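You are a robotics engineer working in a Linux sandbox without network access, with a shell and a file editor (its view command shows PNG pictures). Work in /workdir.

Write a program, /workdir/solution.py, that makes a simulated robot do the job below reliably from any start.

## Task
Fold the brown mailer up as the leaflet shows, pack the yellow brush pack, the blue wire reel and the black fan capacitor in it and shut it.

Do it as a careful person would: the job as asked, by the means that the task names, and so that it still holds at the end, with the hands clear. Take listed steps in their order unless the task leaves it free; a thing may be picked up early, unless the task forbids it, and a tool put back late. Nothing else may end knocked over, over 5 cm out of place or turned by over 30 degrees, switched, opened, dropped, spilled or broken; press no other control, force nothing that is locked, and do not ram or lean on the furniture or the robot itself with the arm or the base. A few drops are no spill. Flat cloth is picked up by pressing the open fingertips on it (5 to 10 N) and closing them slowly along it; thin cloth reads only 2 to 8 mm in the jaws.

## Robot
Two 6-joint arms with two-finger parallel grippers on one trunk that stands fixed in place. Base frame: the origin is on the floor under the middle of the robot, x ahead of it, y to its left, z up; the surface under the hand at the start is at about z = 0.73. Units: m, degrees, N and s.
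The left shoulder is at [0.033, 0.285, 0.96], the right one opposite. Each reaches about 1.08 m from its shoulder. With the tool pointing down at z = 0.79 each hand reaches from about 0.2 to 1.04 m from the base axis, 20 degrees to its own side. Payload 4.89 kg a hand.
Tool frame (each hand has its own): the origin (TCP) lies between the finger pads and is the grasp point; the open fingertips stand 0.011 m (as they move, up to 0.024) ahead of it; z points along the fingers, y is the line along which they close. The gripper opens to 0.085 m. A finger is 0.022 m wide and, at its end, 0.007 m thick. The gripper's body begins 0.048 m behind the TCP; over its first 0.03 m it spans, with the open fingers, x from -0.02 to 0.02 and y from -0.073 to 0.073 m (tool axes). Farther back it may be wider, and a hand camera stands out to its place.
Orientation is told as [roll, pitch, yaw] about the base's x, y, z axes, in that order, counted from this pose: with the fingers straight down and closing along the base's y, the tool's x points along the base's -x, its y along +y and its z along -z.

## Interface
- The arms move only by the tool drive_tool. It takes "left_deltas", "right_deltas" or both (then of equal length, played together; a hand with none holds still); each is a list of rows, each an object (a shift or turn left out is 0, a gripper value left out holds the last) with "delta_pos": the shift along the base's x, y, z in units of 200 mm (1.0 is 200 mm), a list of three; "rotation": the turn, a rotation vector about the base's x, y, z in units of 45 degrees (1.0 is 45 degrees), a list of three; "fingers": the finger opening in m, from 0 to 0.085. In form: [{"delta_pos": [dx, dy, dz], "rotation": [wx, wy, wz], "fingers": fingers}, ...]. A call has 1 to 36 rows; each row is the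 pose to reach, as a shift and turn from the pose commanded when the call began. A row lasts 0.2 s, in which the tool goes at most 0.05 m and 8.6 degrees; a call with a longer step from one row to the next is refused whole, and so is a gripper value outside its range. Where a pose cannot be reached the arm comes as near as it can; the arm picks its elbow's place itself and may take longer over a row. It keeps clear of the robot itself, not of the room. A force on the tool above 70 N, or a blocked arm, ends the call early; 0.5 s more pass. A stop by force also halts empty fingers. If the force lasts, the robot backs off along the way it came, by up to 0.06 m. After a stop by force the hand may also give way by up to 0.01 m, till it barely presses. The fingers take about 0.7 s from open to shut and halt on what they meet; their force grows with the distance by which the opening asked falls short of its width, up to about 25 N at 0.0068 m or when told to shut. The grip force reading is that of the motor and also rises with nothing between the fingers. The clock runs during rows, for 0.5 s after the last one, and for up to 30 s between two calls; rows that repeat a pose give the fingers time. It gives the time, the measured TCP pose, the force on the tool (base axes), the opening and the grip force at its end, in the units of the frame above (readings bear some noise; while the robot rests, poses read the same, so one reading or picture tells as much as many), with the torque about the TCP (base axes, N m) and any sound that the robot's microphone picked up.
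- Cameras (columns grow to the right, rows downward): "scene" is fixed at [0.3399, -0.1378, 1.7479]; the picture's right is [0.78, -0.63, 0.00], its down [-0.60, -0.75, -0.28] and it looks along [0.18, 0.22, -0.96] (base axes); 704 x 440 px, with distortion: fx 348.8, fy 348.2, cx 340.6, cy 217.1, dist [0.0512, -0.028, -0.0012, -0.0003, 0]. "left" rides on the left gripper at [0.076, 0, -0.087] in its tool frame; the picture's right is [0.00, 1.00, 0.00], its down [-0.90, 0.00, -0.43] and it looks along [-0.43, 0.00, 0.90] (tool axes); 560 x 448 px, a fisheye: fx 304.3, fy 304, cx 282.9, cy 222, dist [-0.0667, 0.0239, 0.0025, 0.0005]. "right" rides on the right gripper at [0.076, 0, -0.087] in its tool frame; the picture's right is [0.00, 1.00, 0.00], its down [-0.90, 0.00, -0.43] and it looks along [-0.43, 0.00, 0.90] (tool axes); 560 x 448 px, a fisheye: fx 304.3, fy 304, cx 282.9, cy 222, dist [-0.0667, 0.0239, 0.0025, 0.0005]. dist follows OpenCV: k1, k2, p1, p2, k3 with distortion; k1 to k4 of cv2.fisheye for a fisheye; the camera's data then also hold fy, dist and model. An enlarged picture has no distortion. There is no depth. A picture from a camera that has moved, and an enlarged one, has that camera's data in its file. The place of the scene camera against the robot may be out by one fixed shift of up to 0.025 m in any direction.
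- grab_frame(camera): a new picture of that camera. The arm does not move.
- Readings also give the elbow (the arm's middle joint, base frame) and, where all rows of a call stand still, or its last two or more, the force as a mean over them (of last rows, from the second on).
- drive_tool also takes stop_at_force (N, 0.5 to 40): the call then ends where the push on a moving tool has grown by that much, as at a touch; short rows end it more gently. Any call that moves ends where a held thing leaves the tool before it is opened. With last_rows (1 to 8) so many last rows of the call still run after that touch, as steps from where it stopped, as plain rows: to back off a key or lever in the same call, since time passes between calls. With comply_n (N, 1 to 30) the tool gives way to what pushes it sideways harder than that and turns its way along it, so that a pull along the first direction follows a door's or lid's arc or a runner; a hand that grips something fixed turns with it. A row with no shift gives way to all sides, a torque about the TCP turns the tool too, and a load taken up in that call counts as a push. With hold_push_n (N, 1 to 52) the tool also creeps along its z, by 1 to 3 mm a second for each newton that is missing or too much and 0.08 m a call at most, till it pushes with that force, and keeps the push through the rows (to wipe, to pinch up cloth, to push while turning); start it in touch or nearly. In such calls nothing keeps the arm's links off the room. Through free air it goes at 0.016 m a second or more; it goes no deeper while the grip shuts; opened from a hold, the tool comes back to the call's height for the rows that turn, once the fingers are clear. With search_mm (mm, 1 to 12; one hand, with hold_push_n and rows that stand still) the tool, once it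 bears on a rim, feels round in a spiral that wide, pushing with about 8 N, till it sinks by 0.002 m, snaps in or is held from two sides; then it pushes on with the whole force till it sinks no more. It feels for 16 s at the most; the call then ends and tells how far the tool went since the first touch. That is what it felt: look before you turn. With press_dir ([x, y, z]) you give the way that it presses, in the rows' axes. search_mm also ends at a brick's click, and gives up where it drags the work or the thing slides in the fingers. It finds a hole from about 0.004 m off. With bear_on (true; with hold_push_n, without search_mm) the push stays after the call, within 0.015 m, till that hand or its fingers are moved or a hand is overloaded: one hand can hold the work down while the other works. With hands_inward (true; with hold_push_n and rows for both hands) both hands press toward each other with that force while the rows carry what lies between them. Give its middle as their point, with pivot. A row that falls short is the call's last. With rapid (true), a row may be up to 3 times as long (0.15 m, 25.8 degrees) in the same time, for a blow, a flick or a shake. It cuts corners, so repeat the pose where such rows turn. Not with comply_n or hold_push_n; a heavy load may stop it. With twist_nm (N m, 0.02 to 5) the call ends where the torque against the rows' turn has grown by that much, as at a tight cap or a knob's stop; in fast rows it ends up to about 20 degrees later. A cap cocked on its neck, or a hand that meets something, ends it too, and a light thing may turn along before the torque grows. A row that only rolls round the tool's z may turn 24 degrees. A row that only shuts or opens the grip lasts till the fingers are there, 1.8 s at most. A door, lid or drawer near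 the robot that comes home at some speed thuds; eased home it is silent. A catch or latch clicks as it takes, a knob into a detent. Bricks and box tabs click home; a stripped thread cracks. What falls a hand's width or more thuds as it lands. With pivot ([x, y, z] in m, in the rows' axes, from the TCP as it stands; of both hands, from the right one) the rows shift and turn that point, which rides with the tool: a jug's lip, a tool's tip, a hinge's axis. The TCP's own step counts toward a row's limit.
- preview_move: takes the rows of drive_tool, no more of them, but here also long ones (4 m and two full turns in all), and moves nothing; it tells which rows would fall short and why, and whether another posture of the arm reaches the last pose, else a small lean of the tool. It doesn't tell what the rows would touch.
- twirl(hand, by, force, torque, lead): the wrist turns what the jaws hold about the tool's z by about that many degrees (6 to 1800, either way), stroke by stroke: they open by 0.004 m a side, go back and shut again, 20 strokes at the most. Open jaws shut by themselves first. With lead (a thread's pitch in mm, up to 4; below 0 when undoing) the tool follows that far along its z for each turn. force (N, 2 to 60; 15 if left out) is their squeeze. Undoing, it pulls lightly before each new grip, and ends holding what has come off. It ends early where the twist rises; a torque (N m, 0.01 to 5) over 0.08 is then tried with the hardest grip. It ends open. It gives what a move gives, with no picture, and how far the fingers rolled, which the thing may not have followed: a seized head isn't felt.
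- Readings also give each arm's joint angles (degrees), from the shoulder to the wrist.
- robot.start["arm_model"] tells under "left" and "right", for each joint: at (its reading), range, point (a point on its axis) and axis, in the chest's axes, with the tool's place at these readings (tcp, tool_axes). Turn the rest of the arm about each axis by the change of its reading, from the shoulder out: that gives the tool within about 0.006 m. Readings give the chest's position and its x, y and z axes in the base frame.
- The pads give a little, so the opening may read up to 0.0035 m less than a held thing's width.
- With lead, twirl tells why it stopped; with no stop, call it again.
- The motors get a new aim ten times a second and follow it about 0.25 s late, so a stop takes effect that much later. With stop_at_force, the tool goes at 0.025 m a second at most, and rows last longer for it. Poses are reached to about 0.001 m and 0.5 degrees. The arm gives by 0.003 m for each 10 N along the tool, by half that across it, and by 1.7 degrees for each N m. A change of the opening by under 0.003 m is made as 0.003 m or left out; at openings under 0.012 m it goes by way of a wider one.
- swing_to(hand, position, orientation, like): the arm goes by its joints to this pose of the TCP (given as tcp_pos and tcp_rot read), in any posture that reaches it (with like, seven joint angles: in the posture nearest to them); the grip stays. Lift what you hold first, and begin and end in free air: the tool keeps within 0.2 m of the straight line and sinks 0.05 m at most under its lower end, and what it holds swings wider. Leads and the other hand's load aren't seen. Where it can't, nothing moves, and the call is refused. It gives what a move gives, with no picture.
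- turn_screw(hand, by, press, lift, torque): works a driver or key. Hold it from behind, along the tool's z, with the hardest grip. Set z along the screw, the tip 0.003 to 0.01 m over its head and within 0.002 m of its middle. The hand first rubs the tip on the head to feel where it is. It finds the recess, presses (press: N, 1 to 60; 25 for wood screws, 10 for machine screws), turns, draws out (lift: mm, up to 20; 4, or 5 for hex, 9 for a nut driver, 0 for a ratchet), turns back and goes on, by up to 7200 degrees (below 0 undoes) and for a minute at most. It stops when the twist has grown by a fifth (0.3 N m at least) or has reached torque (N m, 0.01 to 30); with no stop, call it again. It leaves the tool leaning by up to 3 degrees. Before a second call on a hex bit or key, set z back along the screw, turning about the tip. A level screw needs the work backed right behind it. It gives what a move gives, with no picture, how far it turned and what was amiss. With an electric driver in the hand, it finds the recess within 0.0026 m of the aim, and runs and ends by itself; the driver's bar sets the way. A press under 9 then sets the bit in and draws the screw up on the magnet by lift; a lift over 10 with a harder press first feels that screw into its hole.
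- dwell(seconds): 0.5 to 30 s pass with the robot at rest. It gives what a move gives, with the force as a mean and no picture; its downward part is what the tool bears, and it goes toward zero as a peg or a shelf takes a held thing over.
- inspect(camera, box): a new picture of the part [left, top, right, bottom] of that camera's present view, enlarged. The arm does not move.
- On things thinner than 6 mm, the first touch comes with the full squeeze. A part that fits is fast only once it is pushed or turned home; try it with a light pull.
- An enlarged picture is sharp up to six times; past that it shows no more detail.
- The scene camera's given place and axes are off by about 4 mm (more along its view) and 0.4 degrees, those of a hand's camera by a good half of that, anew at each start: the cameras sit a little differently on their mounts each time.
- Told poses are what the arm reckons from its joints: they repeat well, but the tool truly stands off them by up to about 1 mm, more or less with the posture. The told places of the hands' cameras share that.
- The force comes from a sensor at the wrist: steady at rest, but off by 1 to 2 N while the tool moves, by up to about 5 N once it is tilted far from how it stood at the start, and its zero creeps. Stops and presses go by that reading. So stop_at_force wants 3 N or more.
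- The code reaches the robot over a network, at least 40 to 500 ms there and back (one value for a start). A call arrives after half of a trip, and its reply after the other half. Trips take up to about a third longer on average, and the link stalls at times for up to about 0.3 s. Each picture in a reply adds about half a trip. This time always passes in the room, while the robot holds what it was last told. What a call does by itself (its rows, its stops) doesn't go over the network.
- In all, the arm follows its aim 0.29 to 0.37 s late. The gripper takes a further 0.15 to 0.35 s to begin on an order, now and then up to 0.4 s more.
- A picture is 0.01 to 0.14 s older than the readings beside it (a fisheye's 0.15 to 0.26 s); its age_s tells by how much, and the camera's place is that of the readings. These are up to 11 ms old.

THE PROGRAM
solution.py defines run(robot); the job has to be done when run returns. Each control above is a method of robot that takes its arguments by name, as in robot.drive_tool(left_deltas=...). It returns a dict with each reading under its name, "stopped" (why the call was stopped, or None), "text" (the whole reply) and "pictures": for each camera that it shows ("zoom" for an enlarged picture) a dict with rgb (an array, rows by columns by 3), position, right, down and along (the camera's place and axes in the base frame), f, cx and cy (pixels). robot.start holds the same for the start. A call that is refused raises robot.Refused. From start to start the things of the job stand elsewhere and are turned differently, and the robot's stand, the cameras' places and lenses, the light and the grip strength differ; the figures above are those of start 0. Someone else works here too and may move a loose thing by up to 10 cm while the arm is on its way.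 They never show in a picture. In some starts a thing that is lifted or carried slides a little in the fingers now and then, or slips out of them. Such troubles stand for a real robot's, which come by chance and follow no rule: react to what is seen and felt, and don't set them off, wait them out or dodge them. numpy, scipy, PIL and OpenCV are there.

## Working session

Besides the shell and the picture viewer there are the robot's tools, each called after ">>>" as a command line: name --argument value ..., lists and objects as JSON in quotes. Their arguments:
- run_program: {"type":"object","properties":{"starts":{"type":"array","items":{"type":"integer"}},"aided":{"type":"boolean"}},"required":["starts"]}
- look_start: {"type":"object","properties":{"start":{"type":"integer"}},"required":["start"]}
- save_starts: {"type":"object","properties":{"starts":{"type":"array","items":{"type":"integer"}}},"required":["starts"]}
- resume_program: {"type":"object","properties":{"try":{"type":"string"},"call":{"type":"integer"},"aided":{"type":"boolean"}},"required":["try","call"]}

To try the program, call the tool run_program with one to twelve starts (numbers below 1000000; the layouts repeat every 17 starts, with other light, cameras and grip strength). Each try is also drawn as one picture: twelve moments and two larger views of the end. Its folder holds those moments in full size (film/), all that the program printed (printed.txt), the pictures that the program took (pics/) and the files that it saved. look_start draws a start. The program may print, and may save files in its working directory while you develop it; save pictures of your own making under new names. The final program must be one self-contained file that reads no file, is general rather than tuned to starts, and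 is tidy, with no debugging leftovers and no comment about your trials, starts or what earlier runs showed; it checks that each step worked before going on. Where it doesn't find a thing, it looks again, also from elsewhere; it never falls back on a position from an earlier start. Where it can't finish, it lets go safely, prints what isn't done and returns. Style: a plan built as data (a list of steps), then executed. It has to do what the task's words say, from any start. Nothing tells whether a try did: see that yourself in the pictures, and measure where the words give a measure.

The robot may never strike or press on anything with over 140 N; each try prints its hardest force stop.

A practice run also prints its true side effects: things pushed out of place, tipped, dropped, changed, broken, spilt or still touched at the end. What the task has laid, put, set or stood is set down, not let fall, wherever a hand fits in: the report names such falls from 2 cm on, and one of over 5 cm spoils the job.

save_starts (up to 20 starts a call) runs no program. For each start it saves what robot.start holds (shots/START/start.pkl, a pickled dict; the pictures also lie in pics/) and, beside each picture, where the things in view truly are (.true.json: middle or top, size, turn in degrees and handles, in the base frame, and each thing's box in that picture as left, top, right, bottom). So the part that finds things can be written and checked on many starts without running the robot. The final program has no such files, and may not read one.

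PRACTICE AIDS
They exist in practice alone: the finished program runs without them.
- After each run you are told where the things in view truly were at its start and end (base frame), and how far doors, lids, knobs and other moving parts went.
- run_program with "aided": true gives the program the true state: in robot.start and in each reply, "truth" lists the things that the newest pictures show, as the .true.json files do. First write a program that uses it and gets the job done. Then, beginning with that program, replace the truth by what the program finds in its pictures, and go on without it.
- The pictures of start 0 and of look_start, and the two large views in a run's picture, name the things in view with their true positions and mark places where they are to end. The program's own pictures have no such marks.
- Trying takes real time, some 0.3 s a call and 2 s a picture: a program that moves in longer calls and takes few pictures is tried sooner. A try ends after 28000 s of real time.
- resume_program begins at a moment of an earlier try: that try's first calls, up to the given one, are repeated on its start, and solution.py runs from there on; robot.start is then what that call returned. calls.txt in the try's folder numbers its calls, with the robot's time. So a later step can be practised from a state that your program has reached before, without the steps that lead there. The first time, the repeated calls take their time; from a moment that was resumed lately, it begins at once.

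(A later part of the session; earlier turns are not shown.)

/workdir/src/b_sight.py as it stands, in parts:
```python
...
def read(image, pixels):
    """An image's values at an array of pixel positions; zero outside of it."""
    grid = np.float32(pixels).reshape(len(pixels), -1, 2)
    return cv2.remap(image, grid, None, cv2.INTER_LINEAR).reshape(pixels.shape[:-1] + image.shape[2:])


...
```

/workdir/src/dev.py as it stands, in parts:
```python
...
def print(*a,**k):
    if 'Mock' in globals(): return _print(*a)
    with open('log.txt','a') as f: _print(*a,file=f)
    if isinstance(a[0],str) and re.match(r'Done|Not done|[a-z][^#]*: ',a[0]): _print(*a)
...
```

>>> run_program --starts '[210,211,212,213,214,215]' --aided false

```text
start 210: the program ran to its end; ended at 741 s after 317 calls; force stops 0; side effects: none; picture: runs/043_start210/film.png
truly, at the start (base frame, m): brown mailer middle [0.591, 0.105, 0.731], turned -119.0 degrees; yellow brush pack middle [0.562, -0.237, 0.738], turned 37.0 degrees; brown mailer inside top [0.594, 0.103, 0.733], turned -119.0 degrees; blue wire reel middle [0.723, -0.173, 0.738], turned -67.0 degrees; black fan capacitor middle [0.644, 0.458, 0.738], turned -44.0 degrees; brown mailer left front ear middle [0.566, 0.266, 0.731], turned to -0.0 degrees (shut 90.0, open 0.0); brown mailer right back ear middle [0.616, -0.055, 0.731], turned to 0.0 degrees (shut 90.0, open 0.0); brown mailer right lid wing middle [0.709, -0.096, 0.731], turned to 0.0 degrees (shut 90.0, open 0.0); brown mailer left inner wall middle [0.696, 0.297, 0.731], turned to 0.0 degrees (shut 90.0, open 0.0); brown mailer left wall top middle [0.677, 0.263, 0.731], turned to 0.0 degrees (shut 90.0, open 0.0); brown mailer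 right inner wall middle [0.485, -0.087, 0.731], turned to 0.0 degrees (shut 90.0, open 0.0); brown mailer left outer wall middle [0.658, 0.228, 0.731], turned to 0.0 degrees (shut 90.0, open 0.0); brown mailer right wall top middle [0.504, -0.052, 0.731], turned to 0.0 degrees (shut 90.0, open 0.0); brown mailer right outer wall middle [0.523, -0.017, 0.731], turned to 0.0 degrees (shut 90.0, open 0.0); brown mailer front wall middle [0.503, 0.154, 0.731], turned to 0.0 degrees (shut 90.0, open 0.0); brown mailer lid middle [0.766, 0.009, 0.731], turned to -0.0 degrees (shut 90.0, open 0.0)
truly, at the end (base frame, m): brown mailer middle [0.568, 0.072, 0.731], turned -90.0 degrees; brown mailer left wall top middle [0.568, 0.172, 0.804], turned to 93.5 degrees (shut 90.0, open 0.0); brown mailer right wall top middle [0.569, -0.028, 0.805], turned to 89.6 degrees (shut 90.0, open 0.0); brown mailer lid middle [0.569, 0.072, 0.803], turned to 89.9 degrees (shut 90.0, open 0.0); brown mailer left lid wing middle [0.569, 0.161, 0.776], turned to 96.6 degrees (shut 90.0, open 0.0); brown mailer right lid wing middle [0.569, -0.018, 0.776], turned to 93.5 degrees (shut 90.0, open 0.0); brown mailer left outer wall middle [0.568, 0.176, 0.768], turned to 89.6 degrees (shut 90.0, open 0.0); brown mailer right outer wall middle [0.569, -0.031, 0.768], turned to 89.6 degrees (shut 90.0, open 0.0); brown mailer right inner wall middle [0.569, -0.024, 0.769], turned to 89.8 degrees (shut 90.0, open 0.0); brown mailer left inner wall middle [0.568, 0.169, 0.768], turned to 85.9 degrees (shut 90.0, open 0.0); brown mailer tuck flap middle [0.507, 0.072, 0.769], turned to 89.8 degrees (shut 90.0, open 0.0); brown mailer front wall middle [0.504, 0.072, 0.768], turned to 89.3 degrees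 (shut 90.0, open 0.0); brown mailer back wall middle [0.632, 0.072, 0.768], turned to 91.0 degrees (shut 90.0, open 0.0)
truly, parts that move: brown mailer left front ear turns from 90 (shut) to 0 (open) degrees: -0 at the start, -27.9 to 155.8 on the way, 89.6 at the end; brown mailer right back ear turns from 90 (shut) to 0 (open) degrees: 0 at the start, -1.1 to 152.8 on the way, 89.6 at the end; brown mailer right lid wing turns from 90 (shut) to 0 (open) degrees: 0 at the start, 0 to 159.3 on the way, 93.5 at the end; brown mailer left inner wall turns from 90 (shut) to 0 (open) degrees: 0 at the start, 0 to 108.7 on the way, 85.9 at the end; brown mailer left wall top turns from 90 (shut) to 0 (open) degrees: 0 at the start, -0.5 to 99.7 on the way, 93.5 at the end; brown mailer right inner wall turns from 90 (shut) to 0 (open) degrees: 0 at the start, 0 to 109.5 on the way, 89.8 at the end; brown mailer left outer wall turns from 90 (shut) to 0 (open) degrees: 0 at the start, -0.2 to 90.4 on the way, 89.6 at the end; brown mailer right wall top turns from 90 (shut) to 0 (open) degrees: 0 at the start, 0 to 99.2 on the way, 89.6 at the end
Done.

start 211: the program ran to its end; ended at 709 s after 322 calls; force stops 0; side effects: none; picture: runs/043_start211/film.png
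truly, at the start (base frame, m): brown mailer middle [0.696, -0.085, 0.731], turned -98.0 degrees; yellow brush pack middle [0.592, -0.429, 0.738], turned 155.0 degrees; brown mailer inside top [0.7, -0.086, 0.733], turned -98.0 degrees; blue wire reel middle [0.739, -0.439, 0.738], turned 167.0 degrees; black fan capacitor middle [0.641, 0.248, 0.738], turned -19.0 degrees; brown mailer left front ear middle [0.616, 0.056, 0.731], turned to -0.0 degrees (shut 90.0, open 0.0); brown mailer right inner wall middle [0.666, -0.302, 0.731], turned to 0.0 degrees (shut 90.0, open 0.0); brown mailer right wall top middle [0.672, -0.264, 0.731], turned to 0.0 degrees (shut 90.0, open 0.0); brown mailer left inner wall middle [0.726, 0.132, 0.731], turned to 0.0 degrees (shut 90.0, open 0.0); brown mailer left wall top middle [0.721, 0.093, 0.731], turned to 0.0 degrees (shut 90.0, open 0.0); brown mailer right outer wall middle [0.677, -0.224, 0.731], turned to 0.0 degrees (shut 90.0, open 0.0); brown mailer left outer wall middle [0.715, 0.053, 0.731], turned to 0.0 degrees (shut 90.0, open 0.0); brown mailer right back ear middle [0.777, -0.227, 0.731], turned to 0.0 degrees (shut 90.0, open 0.0); brown mailer front wall middle [0.597, -0.072, 0.731], turned to 0.0 degrees (shut 90.0, open 0.0); brown mailer right front ear middle [0.58, -0.199, 0.731], turned to -0.0 degrees (shut 90.0, open 0.0); brown mailer right lid wing middle [0.878, -0.231, 0.731], turned to 0.0 degrees (shut 90.0, open 0.0)
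truly, at the end (base frame, m): brown mailer middle [0.57, 0.004, 0.731], turned -91.0 degrees; brown mailer right wall top middle [0.569, -0.096, 0.804], turned to 94.6 degrees (shut 90.0, open 0.0); brown mailer left wall top middle [0.571, 0.105, 0.804], turned to 92.3 degrees (shut 90.0, open 0.0); brown mailer lid middle [0.57, 0.004, 0.804], turned to 89.7 degrees (shut 90.0, open 0.0); brown mailer right lid wing middle [0.569, -0.085, 0.776], turned to 95.2 degrees (shut 90.0, open 0.0); brown mailer left lid wing middle [0.571, 0.094, 0.776], turned to 94.8 degrees (shut 90.0, open 0.0); brown mailer right outer wall middle [0.569, -0.099, 0.768], turned to 89.7 degrees (shut 90.0, open 0.0); brown mailer right inner wall middle [0.569, -0.092, 0.768], turned to 84.8 degrees (shut 90.0, open 0.0); brown mailer left outer wall middle [0.571, 0.108, 0.768], turned to 89.6 degrees (shut 90.0, open 0.0); brown mailer left inner wall middle [0.571, 0.101, 0.768], turned to 87.1 degrees (shut 90.0, open 0.0); brown mailer tuck flap middle [0.509, 0.005, 0.77], turned to 90.0 degrees (shut 90.0, open 0.0); brown mailer front wall middle [0.506, 0.005, 0.768], turned to 89.3 degrees (shut 90.0, open 0.0); brown mailer back wall middle [0.633, 0.004, 0.768], turned to 91.0 degrees (shut 90.0, open 0.0)
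truly, parts that move: brown mailer left front ear turns from 90 (shut) to 0 (open) degrees: -0 at the start, -27.8 to 153.6 on the way, 89.6 at the end; brown mailer right inner wall turns from 90 (shut) to 0 (open) degrees: 0 at the start, 0 to 109.9 on the way, 84.8 at the end; brown mailer right wall top turns from 90 (shut) to 0 (open) degrees: 0 at the start, 0 to 99.1 on the way, 94.6 at the end; brown mailer left inner wall turns from 90 (shut) to 0 (open) degrees: 0 at the start, 0 to 107.7 on the way, 87.1 at the end; brown mailer left wall top turns from 90 (shut) to 0 (open) degrees: 0 at the start, -0.4 to 99.5 on the way, 92.3 at the end; brown mailer right outer wall turns from 90 (shut) to 0 (open) degrees: 0 at the start, -0.2 to 90.4 on the way, 89.7 at the end; brown mailer left outer wall turns from 90 (shut) to 0 (open) degrees: 0 at the start, -0.1 to 90.3 on the way, 89.6 at the end; brown mailer right back ear turns from 90 (shut) to 0 (open) degrees: 0 at the start, -1.1 to 156.6 on the way, 89.6 at the end
Done.

start 212: the program ran to its end; ended at 696 s after 312 calls; force stops 0; side effects: none; picture: runs/043_start212/film.png
truly, at the start (base frame, m): brown mailer middle [0.588, 0.027, 0.731], turned -49.0 degrees; yellow brush pack middle [0.529, -0.34, 0.738], turned 104.0 degrees; brown mailer inside top [0.591, 0.03, 0.733], turned -49.0 degrees; blue wire reel middle [0.651, -0.346, 0.738], turned -122.0 degrees; black fan capacitor middle [0.563, 0.289, 0.738], turned 34.0 degrees; brown mailer left back ear middle [0.578, 0.189, 0.731], turned to 0.0 degrees (shut 90.0, open 0.0); brown mailer left outer wall middle [0.496, 0.132, 0.731], turned to 0.0 degrees (shut 90.0, open 0.0); brown mailer left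 wall top middle [0.47, 0.162, 0.731], turned to 0.0 degrees (shut 90.0, open 0.0); brown mailer left inner wall middle [0.444, 0.192, 0.731], turned to 0.0 degrees (shut 90.0, open 0.0); brown mailer left lid wing middle [0.66, 0.249, 0.731], turned to 0.0 degrees (shut 90.0, open 0.0); brown mailer left front ear middle [0.429, 0.059, 0.731], turned to -0.0 degrees (shut 90.0, open 0.0); brown mailer back wall middle [0.664, 0.094, 0.731], turned to -0.0 degrees (shut 90.0, open 0.0); brown mailer right front ear middle [0.599, -0.135, 0.731], turned to -0.0 degrees (shut 90.0, open 0.0); brown mailer lid middle [0.738, 0.159, 0.731], turned to 0.0 degrees (shut 90.0, open 0.0); brown mailer front wall middle [0.513, -0.039, 0.731], turned to 0.0 degrees (shut 90.0, open 0.0); brown mailer right wall top middle [0.707, -0.108, 0.731], turned to 0.0 degrees (shut 90.0, open 0.0)
truly, at the end (base frame, m): brown mailer right wall top middle [0.522, -0.101, 0.805], turned to 90.3 degrees (shut 90.0, open 0.0); brown mailer left wall top middle [0.522, 0.099, 0.804], turned to 92.0 degrees (shut 90.0, open 0.0); brown mailer lid middle [0.522, -0.001, 0.802], turned to 90.8 degrees (shut 90.0, open 0.0); brown mailer right lid wing middle [0.523, -0.09, 0.775], turned to 95.2 degrees (shut 90.0, open 0.0); brown mailer left lid wing middle [0.523, 0.089, 0.775], turned to 95.0 degrees (shut 90.0, open 0.0); brown mailer right outer wall middle [0.522, -0.104, 0.768], turned to 89.6 degrees (shut 90.0, open 0.0); brown mailer left outer wall middle [0.522, 0.103, 0.768], turned to 89.6 degrees (shut 90.0, open 0.0); brown mailer right inner wall middle [0.522, -0.097, 0.768], turned to 89.2 degrees (shut 90.0, open 0.0); brown mailer left inner wall middle [0.522, 0.096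, 0.768], turned to 87.4 degrees (shut 90.0, open 0.0); brown mailer front wall middle [0.458, -0.001, 0.768], turned to 89.3 degrees (shut 90.0, open 0.0); brown mailer back wall middle [0.585, -0.001, 0.768], turned to 91.0 degrees (shut 90.0, open 0.0)
truly, parts that move: brown mailer left back ear turns from 90 (shut) to 0 (open) degrees: 0 at the start, -3.8 to 154.4 on the way, 89.6 at the end; brown mailer left outer wall turns from 90 (shut) to 0 (open) degrees: 0 at the start, -0.1 to 90.4 on the way, 89.6 at the end; brown mailer left wall top turns from 90 (shut) to 0 (open) degrees: 0 at the start, -0.4 to 99.9 on the way, 92 at the end; brown mailer left inner wall turns from 90 (shut) to 0 (open) degrees: 0 at the start, 0 to 109 on the way, 87.4 at the end; brown mailer left lid wing turns from 90 (shut) to 0 (open) degrees: 0 at the start, 0 to 162.2 on the way, 95 at the end; brown mailer left front ear turns from 90 (shut) to 0 (open) degrees: -0 at the start, -27.9 to 154.5 on the way, 89.6 at the end; brown mailer back wall turns from 90 (shut) to 0 (open) degrees: -0 at the start, -0.9 to 91 on the way, 91 at the end; brown mailer right front ear turns from 90 (shut) to 0 (open) degrees: -0 at the start, -27.9 to 154.9 on the way, 89.6 at the end
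Done.

start 213: the program ran to its end; ended at 721 s after 323 calls; force stops 0; side effects: none; picture: runs/043_start213/film.png
truly, at the start (base frame, m): brown mailer middle [0.672, 0.057, 0.731], turned -121.0 degrees; yellow brush pack middle [0.614, -0.311, 0.738], turned 55.0 degrees; brown mailer inside top [0.676, 0.055, 0.733], turned -121.0 degrees; blue wire reel middle [0.79, -0.274, 0.738], turned 4.0 degrees; black fan capacitor middle [0.682, 0.325, 0.738], turned 142.0 degrees; brown mailer left front ear middle [0.654, 0.218, 0.731], turned to -0.0 degrees (shut 90.0, open 0.0); brown mailer left outer wall middle [0.744, 0.177, 0.731], turned to 0.0 degrees (shut 90.0, open 0.0); brown mailer front wall middle [0.586, 0.108, 0.731], turned to 0.0 degrees (shut 90.0, open 0.0); brown mailer left wall top middle [0.765, 0.211, 0.731], turned to 0.0 degrees (shut 90.0, open 0.0); brown mailer left inner wall middle [0.785, 0.244, 0.731], turned to 0.0 degrees (shut 90.0, open 0.0); brown mailer left back ear middle [0.824, 0.116, 0.731], turned to 0.0 degrees (shut 90.0, open 0.0); brown mailer back wall middle [0.758, 0.005, 0.731], turned to -0.0 degrees (shut 90.0, open 0.0); brown mailer right front ear middle [0.521, -0.003, 0.731], turned to -0.0 degrees (shut 90.0, open 0.0); brown mailer right outer wall middle [0.6, -0.063, 0.731], turned to 0.0 degrees (shut 90.0, open 0.0); brown mailer right inner wall middle [0.559, -0.131, 0.731], turned to 0.0 degrees (shut 90.0, open 0.0); brown mailer left lid wing middle [0.905, 0.056, 0.731], turned to 0.0 degrees (shut 90.0, open 0.0)
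truly, at the end (base frame, m): brown mailer right wall top middle [0.608, -0.099, 0.804], turned to 94.9 degrees (shut 90.0, open 0.0); brown mailer left wall top middle [0.613, 0.102, 0.804], turned to 92.2 degrees (shut 90.0, open 0.0); brown mailer lid middle [0.611, 0.002, 0.803], turned to 90.5 degrees (shut 90.0, open 0.0); brown mailer right lid wing middle [0.609, -0.088, 0.775], turned to 95.6 degrees (shut 90.0, open 0.0); brown mailer left lid wing middle [0.613, 0.091, 0.775], turned to 95.2 degrees (shut 90.0, open 0.0); brown mailer right outer wall middle [0.608, -0.102, 0.768], turned to 89.7 degrees (shut 90.0, open 0.0); brown mailer right inner wall middle [0.609, -0.095, 0.768], turned to 85.1 degrees (shut 90.0, open 0.0); brown mailer left outer wall middle [0.613, 0.105, 0.768], turned to 89.6 degrees (shut 90.0, open 0.0); brown mailer left inner wall middle [0.613, 0.098, 0.768], turned to 87.3 degrees (shut 90.0, open 0.0); brown mailer front wall middle [0.546, 0.003, 0.768], turned to 89.3 degrees (shut 90.0, open 0.0); brown mailer tuck flap middle [0.549, 0.003, 0.768], turned to 89.2 degrees (shut 90.0, open 0.0)
truly, parts that move: brown mailer left front ear turns from 90 (shut) to 0 (open) degrees: -0 at the start, -27.6 to 154.7 on the way, 89.6 at the end; brown mailer left outer wall turns from 90 (shut) to 0 (open) degrees: 0 at the start, -0.1 to 90.3 on the way, 89.6 at the end; brown mailer front wall turns from 90 (shut) to 0 (open) degrees: 0 at the start, -5.1 to 146.5 on the way, 89.3 at the end; brown mailer left wall top turns from 90 (shut) to 0 (open) degrees: 0 at the start, -0.4 to 99.6 on the way, 92.2 at the end; brown mailer left inner wall turns from 90 (shut) to 0 (open) degrees: 0 at the start, 0 to 106.8 on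 the way, 87.3 at the end; brown mailer left back ear turns from 90 (shut) to 0 (open) degrees: 0 at the start, -3.5 to 153.1 on the way, 89.6 at the end; brown mailer back wall turns from 90 (shut) to 0 (open) degrees: -0 at the start, -1.2 to 91 on the way, 91 at the end; brown mailer right front ear turns from 90 (shut) to 0 (open) degrees: -0 at the start, -27.6 to 156.6 on the way, 89.6 at the end
Done.

start 214: the program ran to its end; ended at 733 s after 317 calls; force stops 0; side effects: none; picture: runs/043_start214/film.png
truly, at the start (base frame, m): brown mailer middle [0.639, 0.03, 0.731], turned -58.0 degrees; yellow brush pack middle [0.553, -0.37, 0.738], turned 121.0 degrees; brown mailer inside top [0.642, 0.032, 0.733], turned -58.0 degrees; blue wire reel middle [0.682, -0.35, 0.738], turned -57.0 degrees; black fan capacitor middle [0.613, 0.301, 0.738], turned -101.0 degrees; brown mailer left back ear middle [0.655, 0.192, 0.731], turned to 0.0 degrees (shut 90.0, open 0.0); brown mailer left inner wall middle [0.523, 0.215, 0.731], turned to 0.0 degrees (shut 90.0, open 0.0); brown mailer left wall top middle [0.544, 0.182, 0.731], turned to 0.0 degrees (shut 90.0, open 0.0); brown mailer left lid wing middle [0.745, 0.237, 0.731], turned to 0.0 degrees (shut 90.0, open 0.0); brown mailer left outer wall middle [0.565, 0.148, 0.731], turned to 0.0 degrees (shut 90.0, open 0.0); brown mailer right front ear middle [0.623, -0.132, 0.731], turned to -0.0 degrees (shut 90.0, open 0.0); brown mailer right inner wall middle [0.755, -0.156, 0.731], turned to 0.0 degrees (shut 90.0, open 0.0); brown mailer right wall top middle [0.734, -0.123, 0.731], turned to 0.0 degrees (shut 90.0, open 0.0); brown mailer right outer wall middle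 [0.713, -0.089, 0.731], turned to 0.0 degrees (shut 90.0, open 0.0); brown mailer back wall middle [0.724, 0.083, 0.731], turned to -0.0 degrees (shut 90.0, open 0.0); brown mailer lid middle [0.808, 0.136, 0.731], turned to -0.0 degrees (shut 90.0, open 0.0)
truly, at the end (base frame, m): brown mailer right wall top middle [0.57, -0.1, 0.804], turned to 92.1 degrees (shut 90.0, open 0.0); brown mailer left wall top middle [0.571, 0.1, 0.804], turned to 91.8 degrees (shut 90.0, open 0.0); brown mailer lid middle [0.571, 0.0, 0.803], turned to 90.4 degrees (shut 90.0, open 0.0); brown mailer right lid wing middle [0.571, -0.09, 0.776], turned to 94.6 degrees (shut 90.0, open 0.0); brown mailer left lid wing middle [0.572, 0.09, 0.776], turned to 95.1 degrees (shut 90.0, open 0.0); brown mailer right outer wall middle [0.57, -0.103, 0.768], turned to 89.6 degrees (shut 90.0, open 0.0); brown mailer left outer wall middle [0.571, 0.104, 0.768], turned to 89.6 degrees (shut 90.0, open 0.0); brown mailer right inner wall middle [0.57, -0.096, 0.768], turned to 87.3 degrees (shut 90.0, open 0.0); brown mailer left inner wall middle [0.571, 0.097, 0.768], turned to 87.7 degrees (shut 90.0, open 0.0); brown mailer tuck flap middle [0.509, 0.001, 0.768], turned to 89.3 degrees (shut 90.0, open 0.0); brown mailer front wall middle [0.506, 0.001, 0.768], turned to 89.3 degrees (shut 90.0, open 0.0); brown mailer back wall middle [0.634, 0.0, 0.768], turned to 91.0 degrees (shut 90.0, open 0.0)
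truly, parts that move: brown mailer left back ear turns from 90 (shut) to 0 (open) degrees: 0 at the start, -3.6 to 154.6 on the way, 89.6 at the end; brown mailer left inner wall turns from 90 (shut) to 0 (open) degrees: 0 at the start, -0.1 to 109.4 on the way, 87.7 at the end; brown mailer left wall top turns from 90 (shut) to 0 (open) degrees: 0 at the start, -0.4 to 99.6 on the way, 91.8 at the end; brown mailer left lid wing turns from 90 (shut) to 0 (open) degrees: 0 at the start, 0 to 162.1 on the way, 95.1 at the end; brown mailer left outer wall turns from 90 (shut) to 0 (open) degrees: 0 at the start, -0.1 to 90.4 on the way, 89.6 at the end; brown mailer right front ear turns from 90 (shut) to 0 (open) degrees: -0 at the start, -27.9 to 154.8 on the way, 89.6 at the end; brown mailer right inner wall turns from 90 (shut) to 0 (open) degrees: 0 at the start, 0 to 100.2 on the way, 87.3 at the end; brown mailer right wall top turns from 90 (shut) to 0 (open) degrees: 0 at the start, 0 to 99.4 on the way, 92.1 at the end
Done.

start 215: the program ran to its end; ended at 679 s after 300 calls; force stops 0; side effects: none; picture: runs/043_start215/film.png
truly, at the start (base frame, m): brown mailer middle [0.701, -0.07, 0.731], turned -100.0 degrees; yellow brush pack middle [0.733, -0.365, 0.738], turned -115.0 degrees; brown mailer inside top [0.705, -0.071, 0.733], turned -100.0 degrees; blue wire reel middle [0.822, -0.32, 0.738], turned 150.0 degrees; black fan capacitor middle [0.707, 0.337, 0.738], turned 116.0 degrees; brown mailer left inner wall middle [0.739, 0.145, 0.731], turned to 0.0 degrees (shut 90.0, open 0.0); brown mailer left front ear middle [0.625, 0.073, 0.731], turned to -0.0 degrees (shut 90.0, open 0.0); brown mailer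 right inner wall middle [0.664, -0.286, 0.731], turned to 0.0 degrees (shut 90.0, open 0.0); brown mailer left wall top middle [0.732, 0.107, 0.731], turned to 0.0 degrees (shut 90.0, open 0.0); brown mailer right wall top middle [0.67, -0.248, 0.731], turned to 0.0 degrees (shut 90.0, open 0.0); brown mailer left outer wall middle [0.725, 0.067, 0.731], turned to 0.0 degrees (shut 90.0, open 0.0); brown mailer right outer wall middle [0.677, -0.208, 0.731], turned to 0.0 degrees (shut 90.0, open 0.0); brown mailer right front ear middle [0.581, -0.18, 0.731], turned to -0.0 degrees (shut 90.0, open 0.0); brown mailer right back ear middle [0.777, -0.214, 0.731], turned to 0.0 degrees (shut 90.0, open 0.0); brown mailer front wall middle [0.602, -0.053, 0.731], turned to 0.0 degrees (shut 90.0, open 0.0); brown mailer left back ear middle [0.821, 0.04, 0.731], turned to 0.0 degrees (shut 90.0, open 0.0)
truly, at the end (base frame, m): brown mailer right wall top middle [0.623, -0.097, 0.804], turned to 90.8 degrees (shut 90.0, open 0.0); brown mailer left wall top middle [0.624, 0.103, 0.804], turned to 93.6 degrees (shut 90.0, open 0.0); brown mailer lid middle [0.624, 0.003, 0.803], turned to 90.0 degrees (shut 90.0, open 0.0); brown mailer right lid wing middle [0.623, -0.086, 0.776], turned to 95.7 degrees (shut 90.0, open 0.0); brown mailer left lid wing middle [0.624, 0.092, 0.776], turned to 95.4 degrees (shut 90.0, open 0.0); brown mailer right outer wall middle [0.623, -0.101, 0.768], turned to 89.6 degrees (shut 90.0, open 0.0); brown mailer right inner wall middle [0.623, -0.093, 0.768], turned to 88.6 degrees (shut 90.0, open 0.0); brown mailer left outer wall middle [0.624, 0.106, 0.768], turned to 89.6 degrees (shut 90.0, open 0.0); brown mailer left inner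 wall middle [0.624, 0.099, 0.768], turned to 85.9 degrees (shut 90.0, open 0.0); brown mailer tuck flap middle [0.562, 0.003, 0.769], turned to 89.7 degrees (shut 90.0, open 0.0); brown mailer front wall middle [0.559, 0.003, 0.768], turned to 89.3 degrees (shut 90.0, open 0.0); brown mailer back wall middle [0.687, 0.003, 0.768], turned to 91.0 degrees (shut 90.0, open 0.0)
truly, parts that move: brown mailer left inner wall turns from 90 (shut) to 0 (open) degrees: 0 at the start, 0 to 109 on the way, 85.9 at the end; brown mailer left front ear turns from 90 (shut) to 0 (open) degrees: -0 at the start, -27.9 to 154.5 on the way, 89.6 at the end; brown mailer right inner wall turns from 90 (shut) to 0 (open) degrees: 0 at the start, -0.1 to 109.4 on the way, 88.6 at the end; brown mailer left wall top turns from 90 (shut) to 0 (open) degrees: 0 at the start, -0.4 to 99.7 on the way, 93.6 at the end; brown mailer right wall top turns from 90 (shut) to 0 (open) degrees: 0 at the start, 0 to 98.6 on the way, 90.8 at the end; brown mailer left outer wall turns from 90 (shut) to 0 (open) degrees: 0 at the start, -0.1 to 90.3 on the way, 89.6 at the end; brown mailer right outer wall turns from 90 (shut) to 0 (open) degrees: 0 at the start, -0.6 to 90.4 on the way, 89.6 at the end; brown mailer right front ear turns from 90 (shut) to 0 (open) degrees: -0 at the start, -27.9 to 153.2 on the way, 89.6 at the end
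Done.
```

```bash
cd /workdir && cat > chk.py <<'EOF'
import sys,glob,os,cv2,numpy as np
cols=[]
for r in sorted(sum((glob.glob(f'/workdir/runs/{a}_*') for a in sys.argv[1:]),[])):
    P=sorted(glob.glob(r+'/pics/*_left.png')); R=sorted(glob.glob(r+'/pics/*_right.png'))
    a=cv2.imread(P[-5])[10:210,170:370]; b=cv2.imread(R[-1])[10:210,190:390]
    c=np.vstack([cv2.resize(x,None,fx=1.3,fy=1.3,interpolation=cv2.INTER_CUBIC) for x in (a,b)]); cv2.putText(c,r[-3:],(4,18),0,.6,(255,255,255),2); cols.append(c)
    print(r[-3:],len(P)+len(R),'pics;',open(r+'/printed.txt').read().strip().replace('\n',' / ')[-300:])
while len(cols)%6: cols.append(0*cols[0])
cv2.imwrite('/tmp/chk.png',np.vstack([np.hstack(cols[i:i+6]) for i in range(0,len(cols),6)]))
EOF
python3 chk.py 042 043
```

```text
204 57 pics; Done.
205 93 pics; pack the black fan capacitor: the black fan capacitor is not to be seen / Done.
206 58 pics; Done.
207 55 pics; Done.
208 55 pics; Done.
209 61 pics; Done.
210 59 pics; Done.
211 61 pics; Done.
212 59 pics; Done.
213 61 pics; Done.
214 61 pics; Done.
215 55 pics; Done.
```

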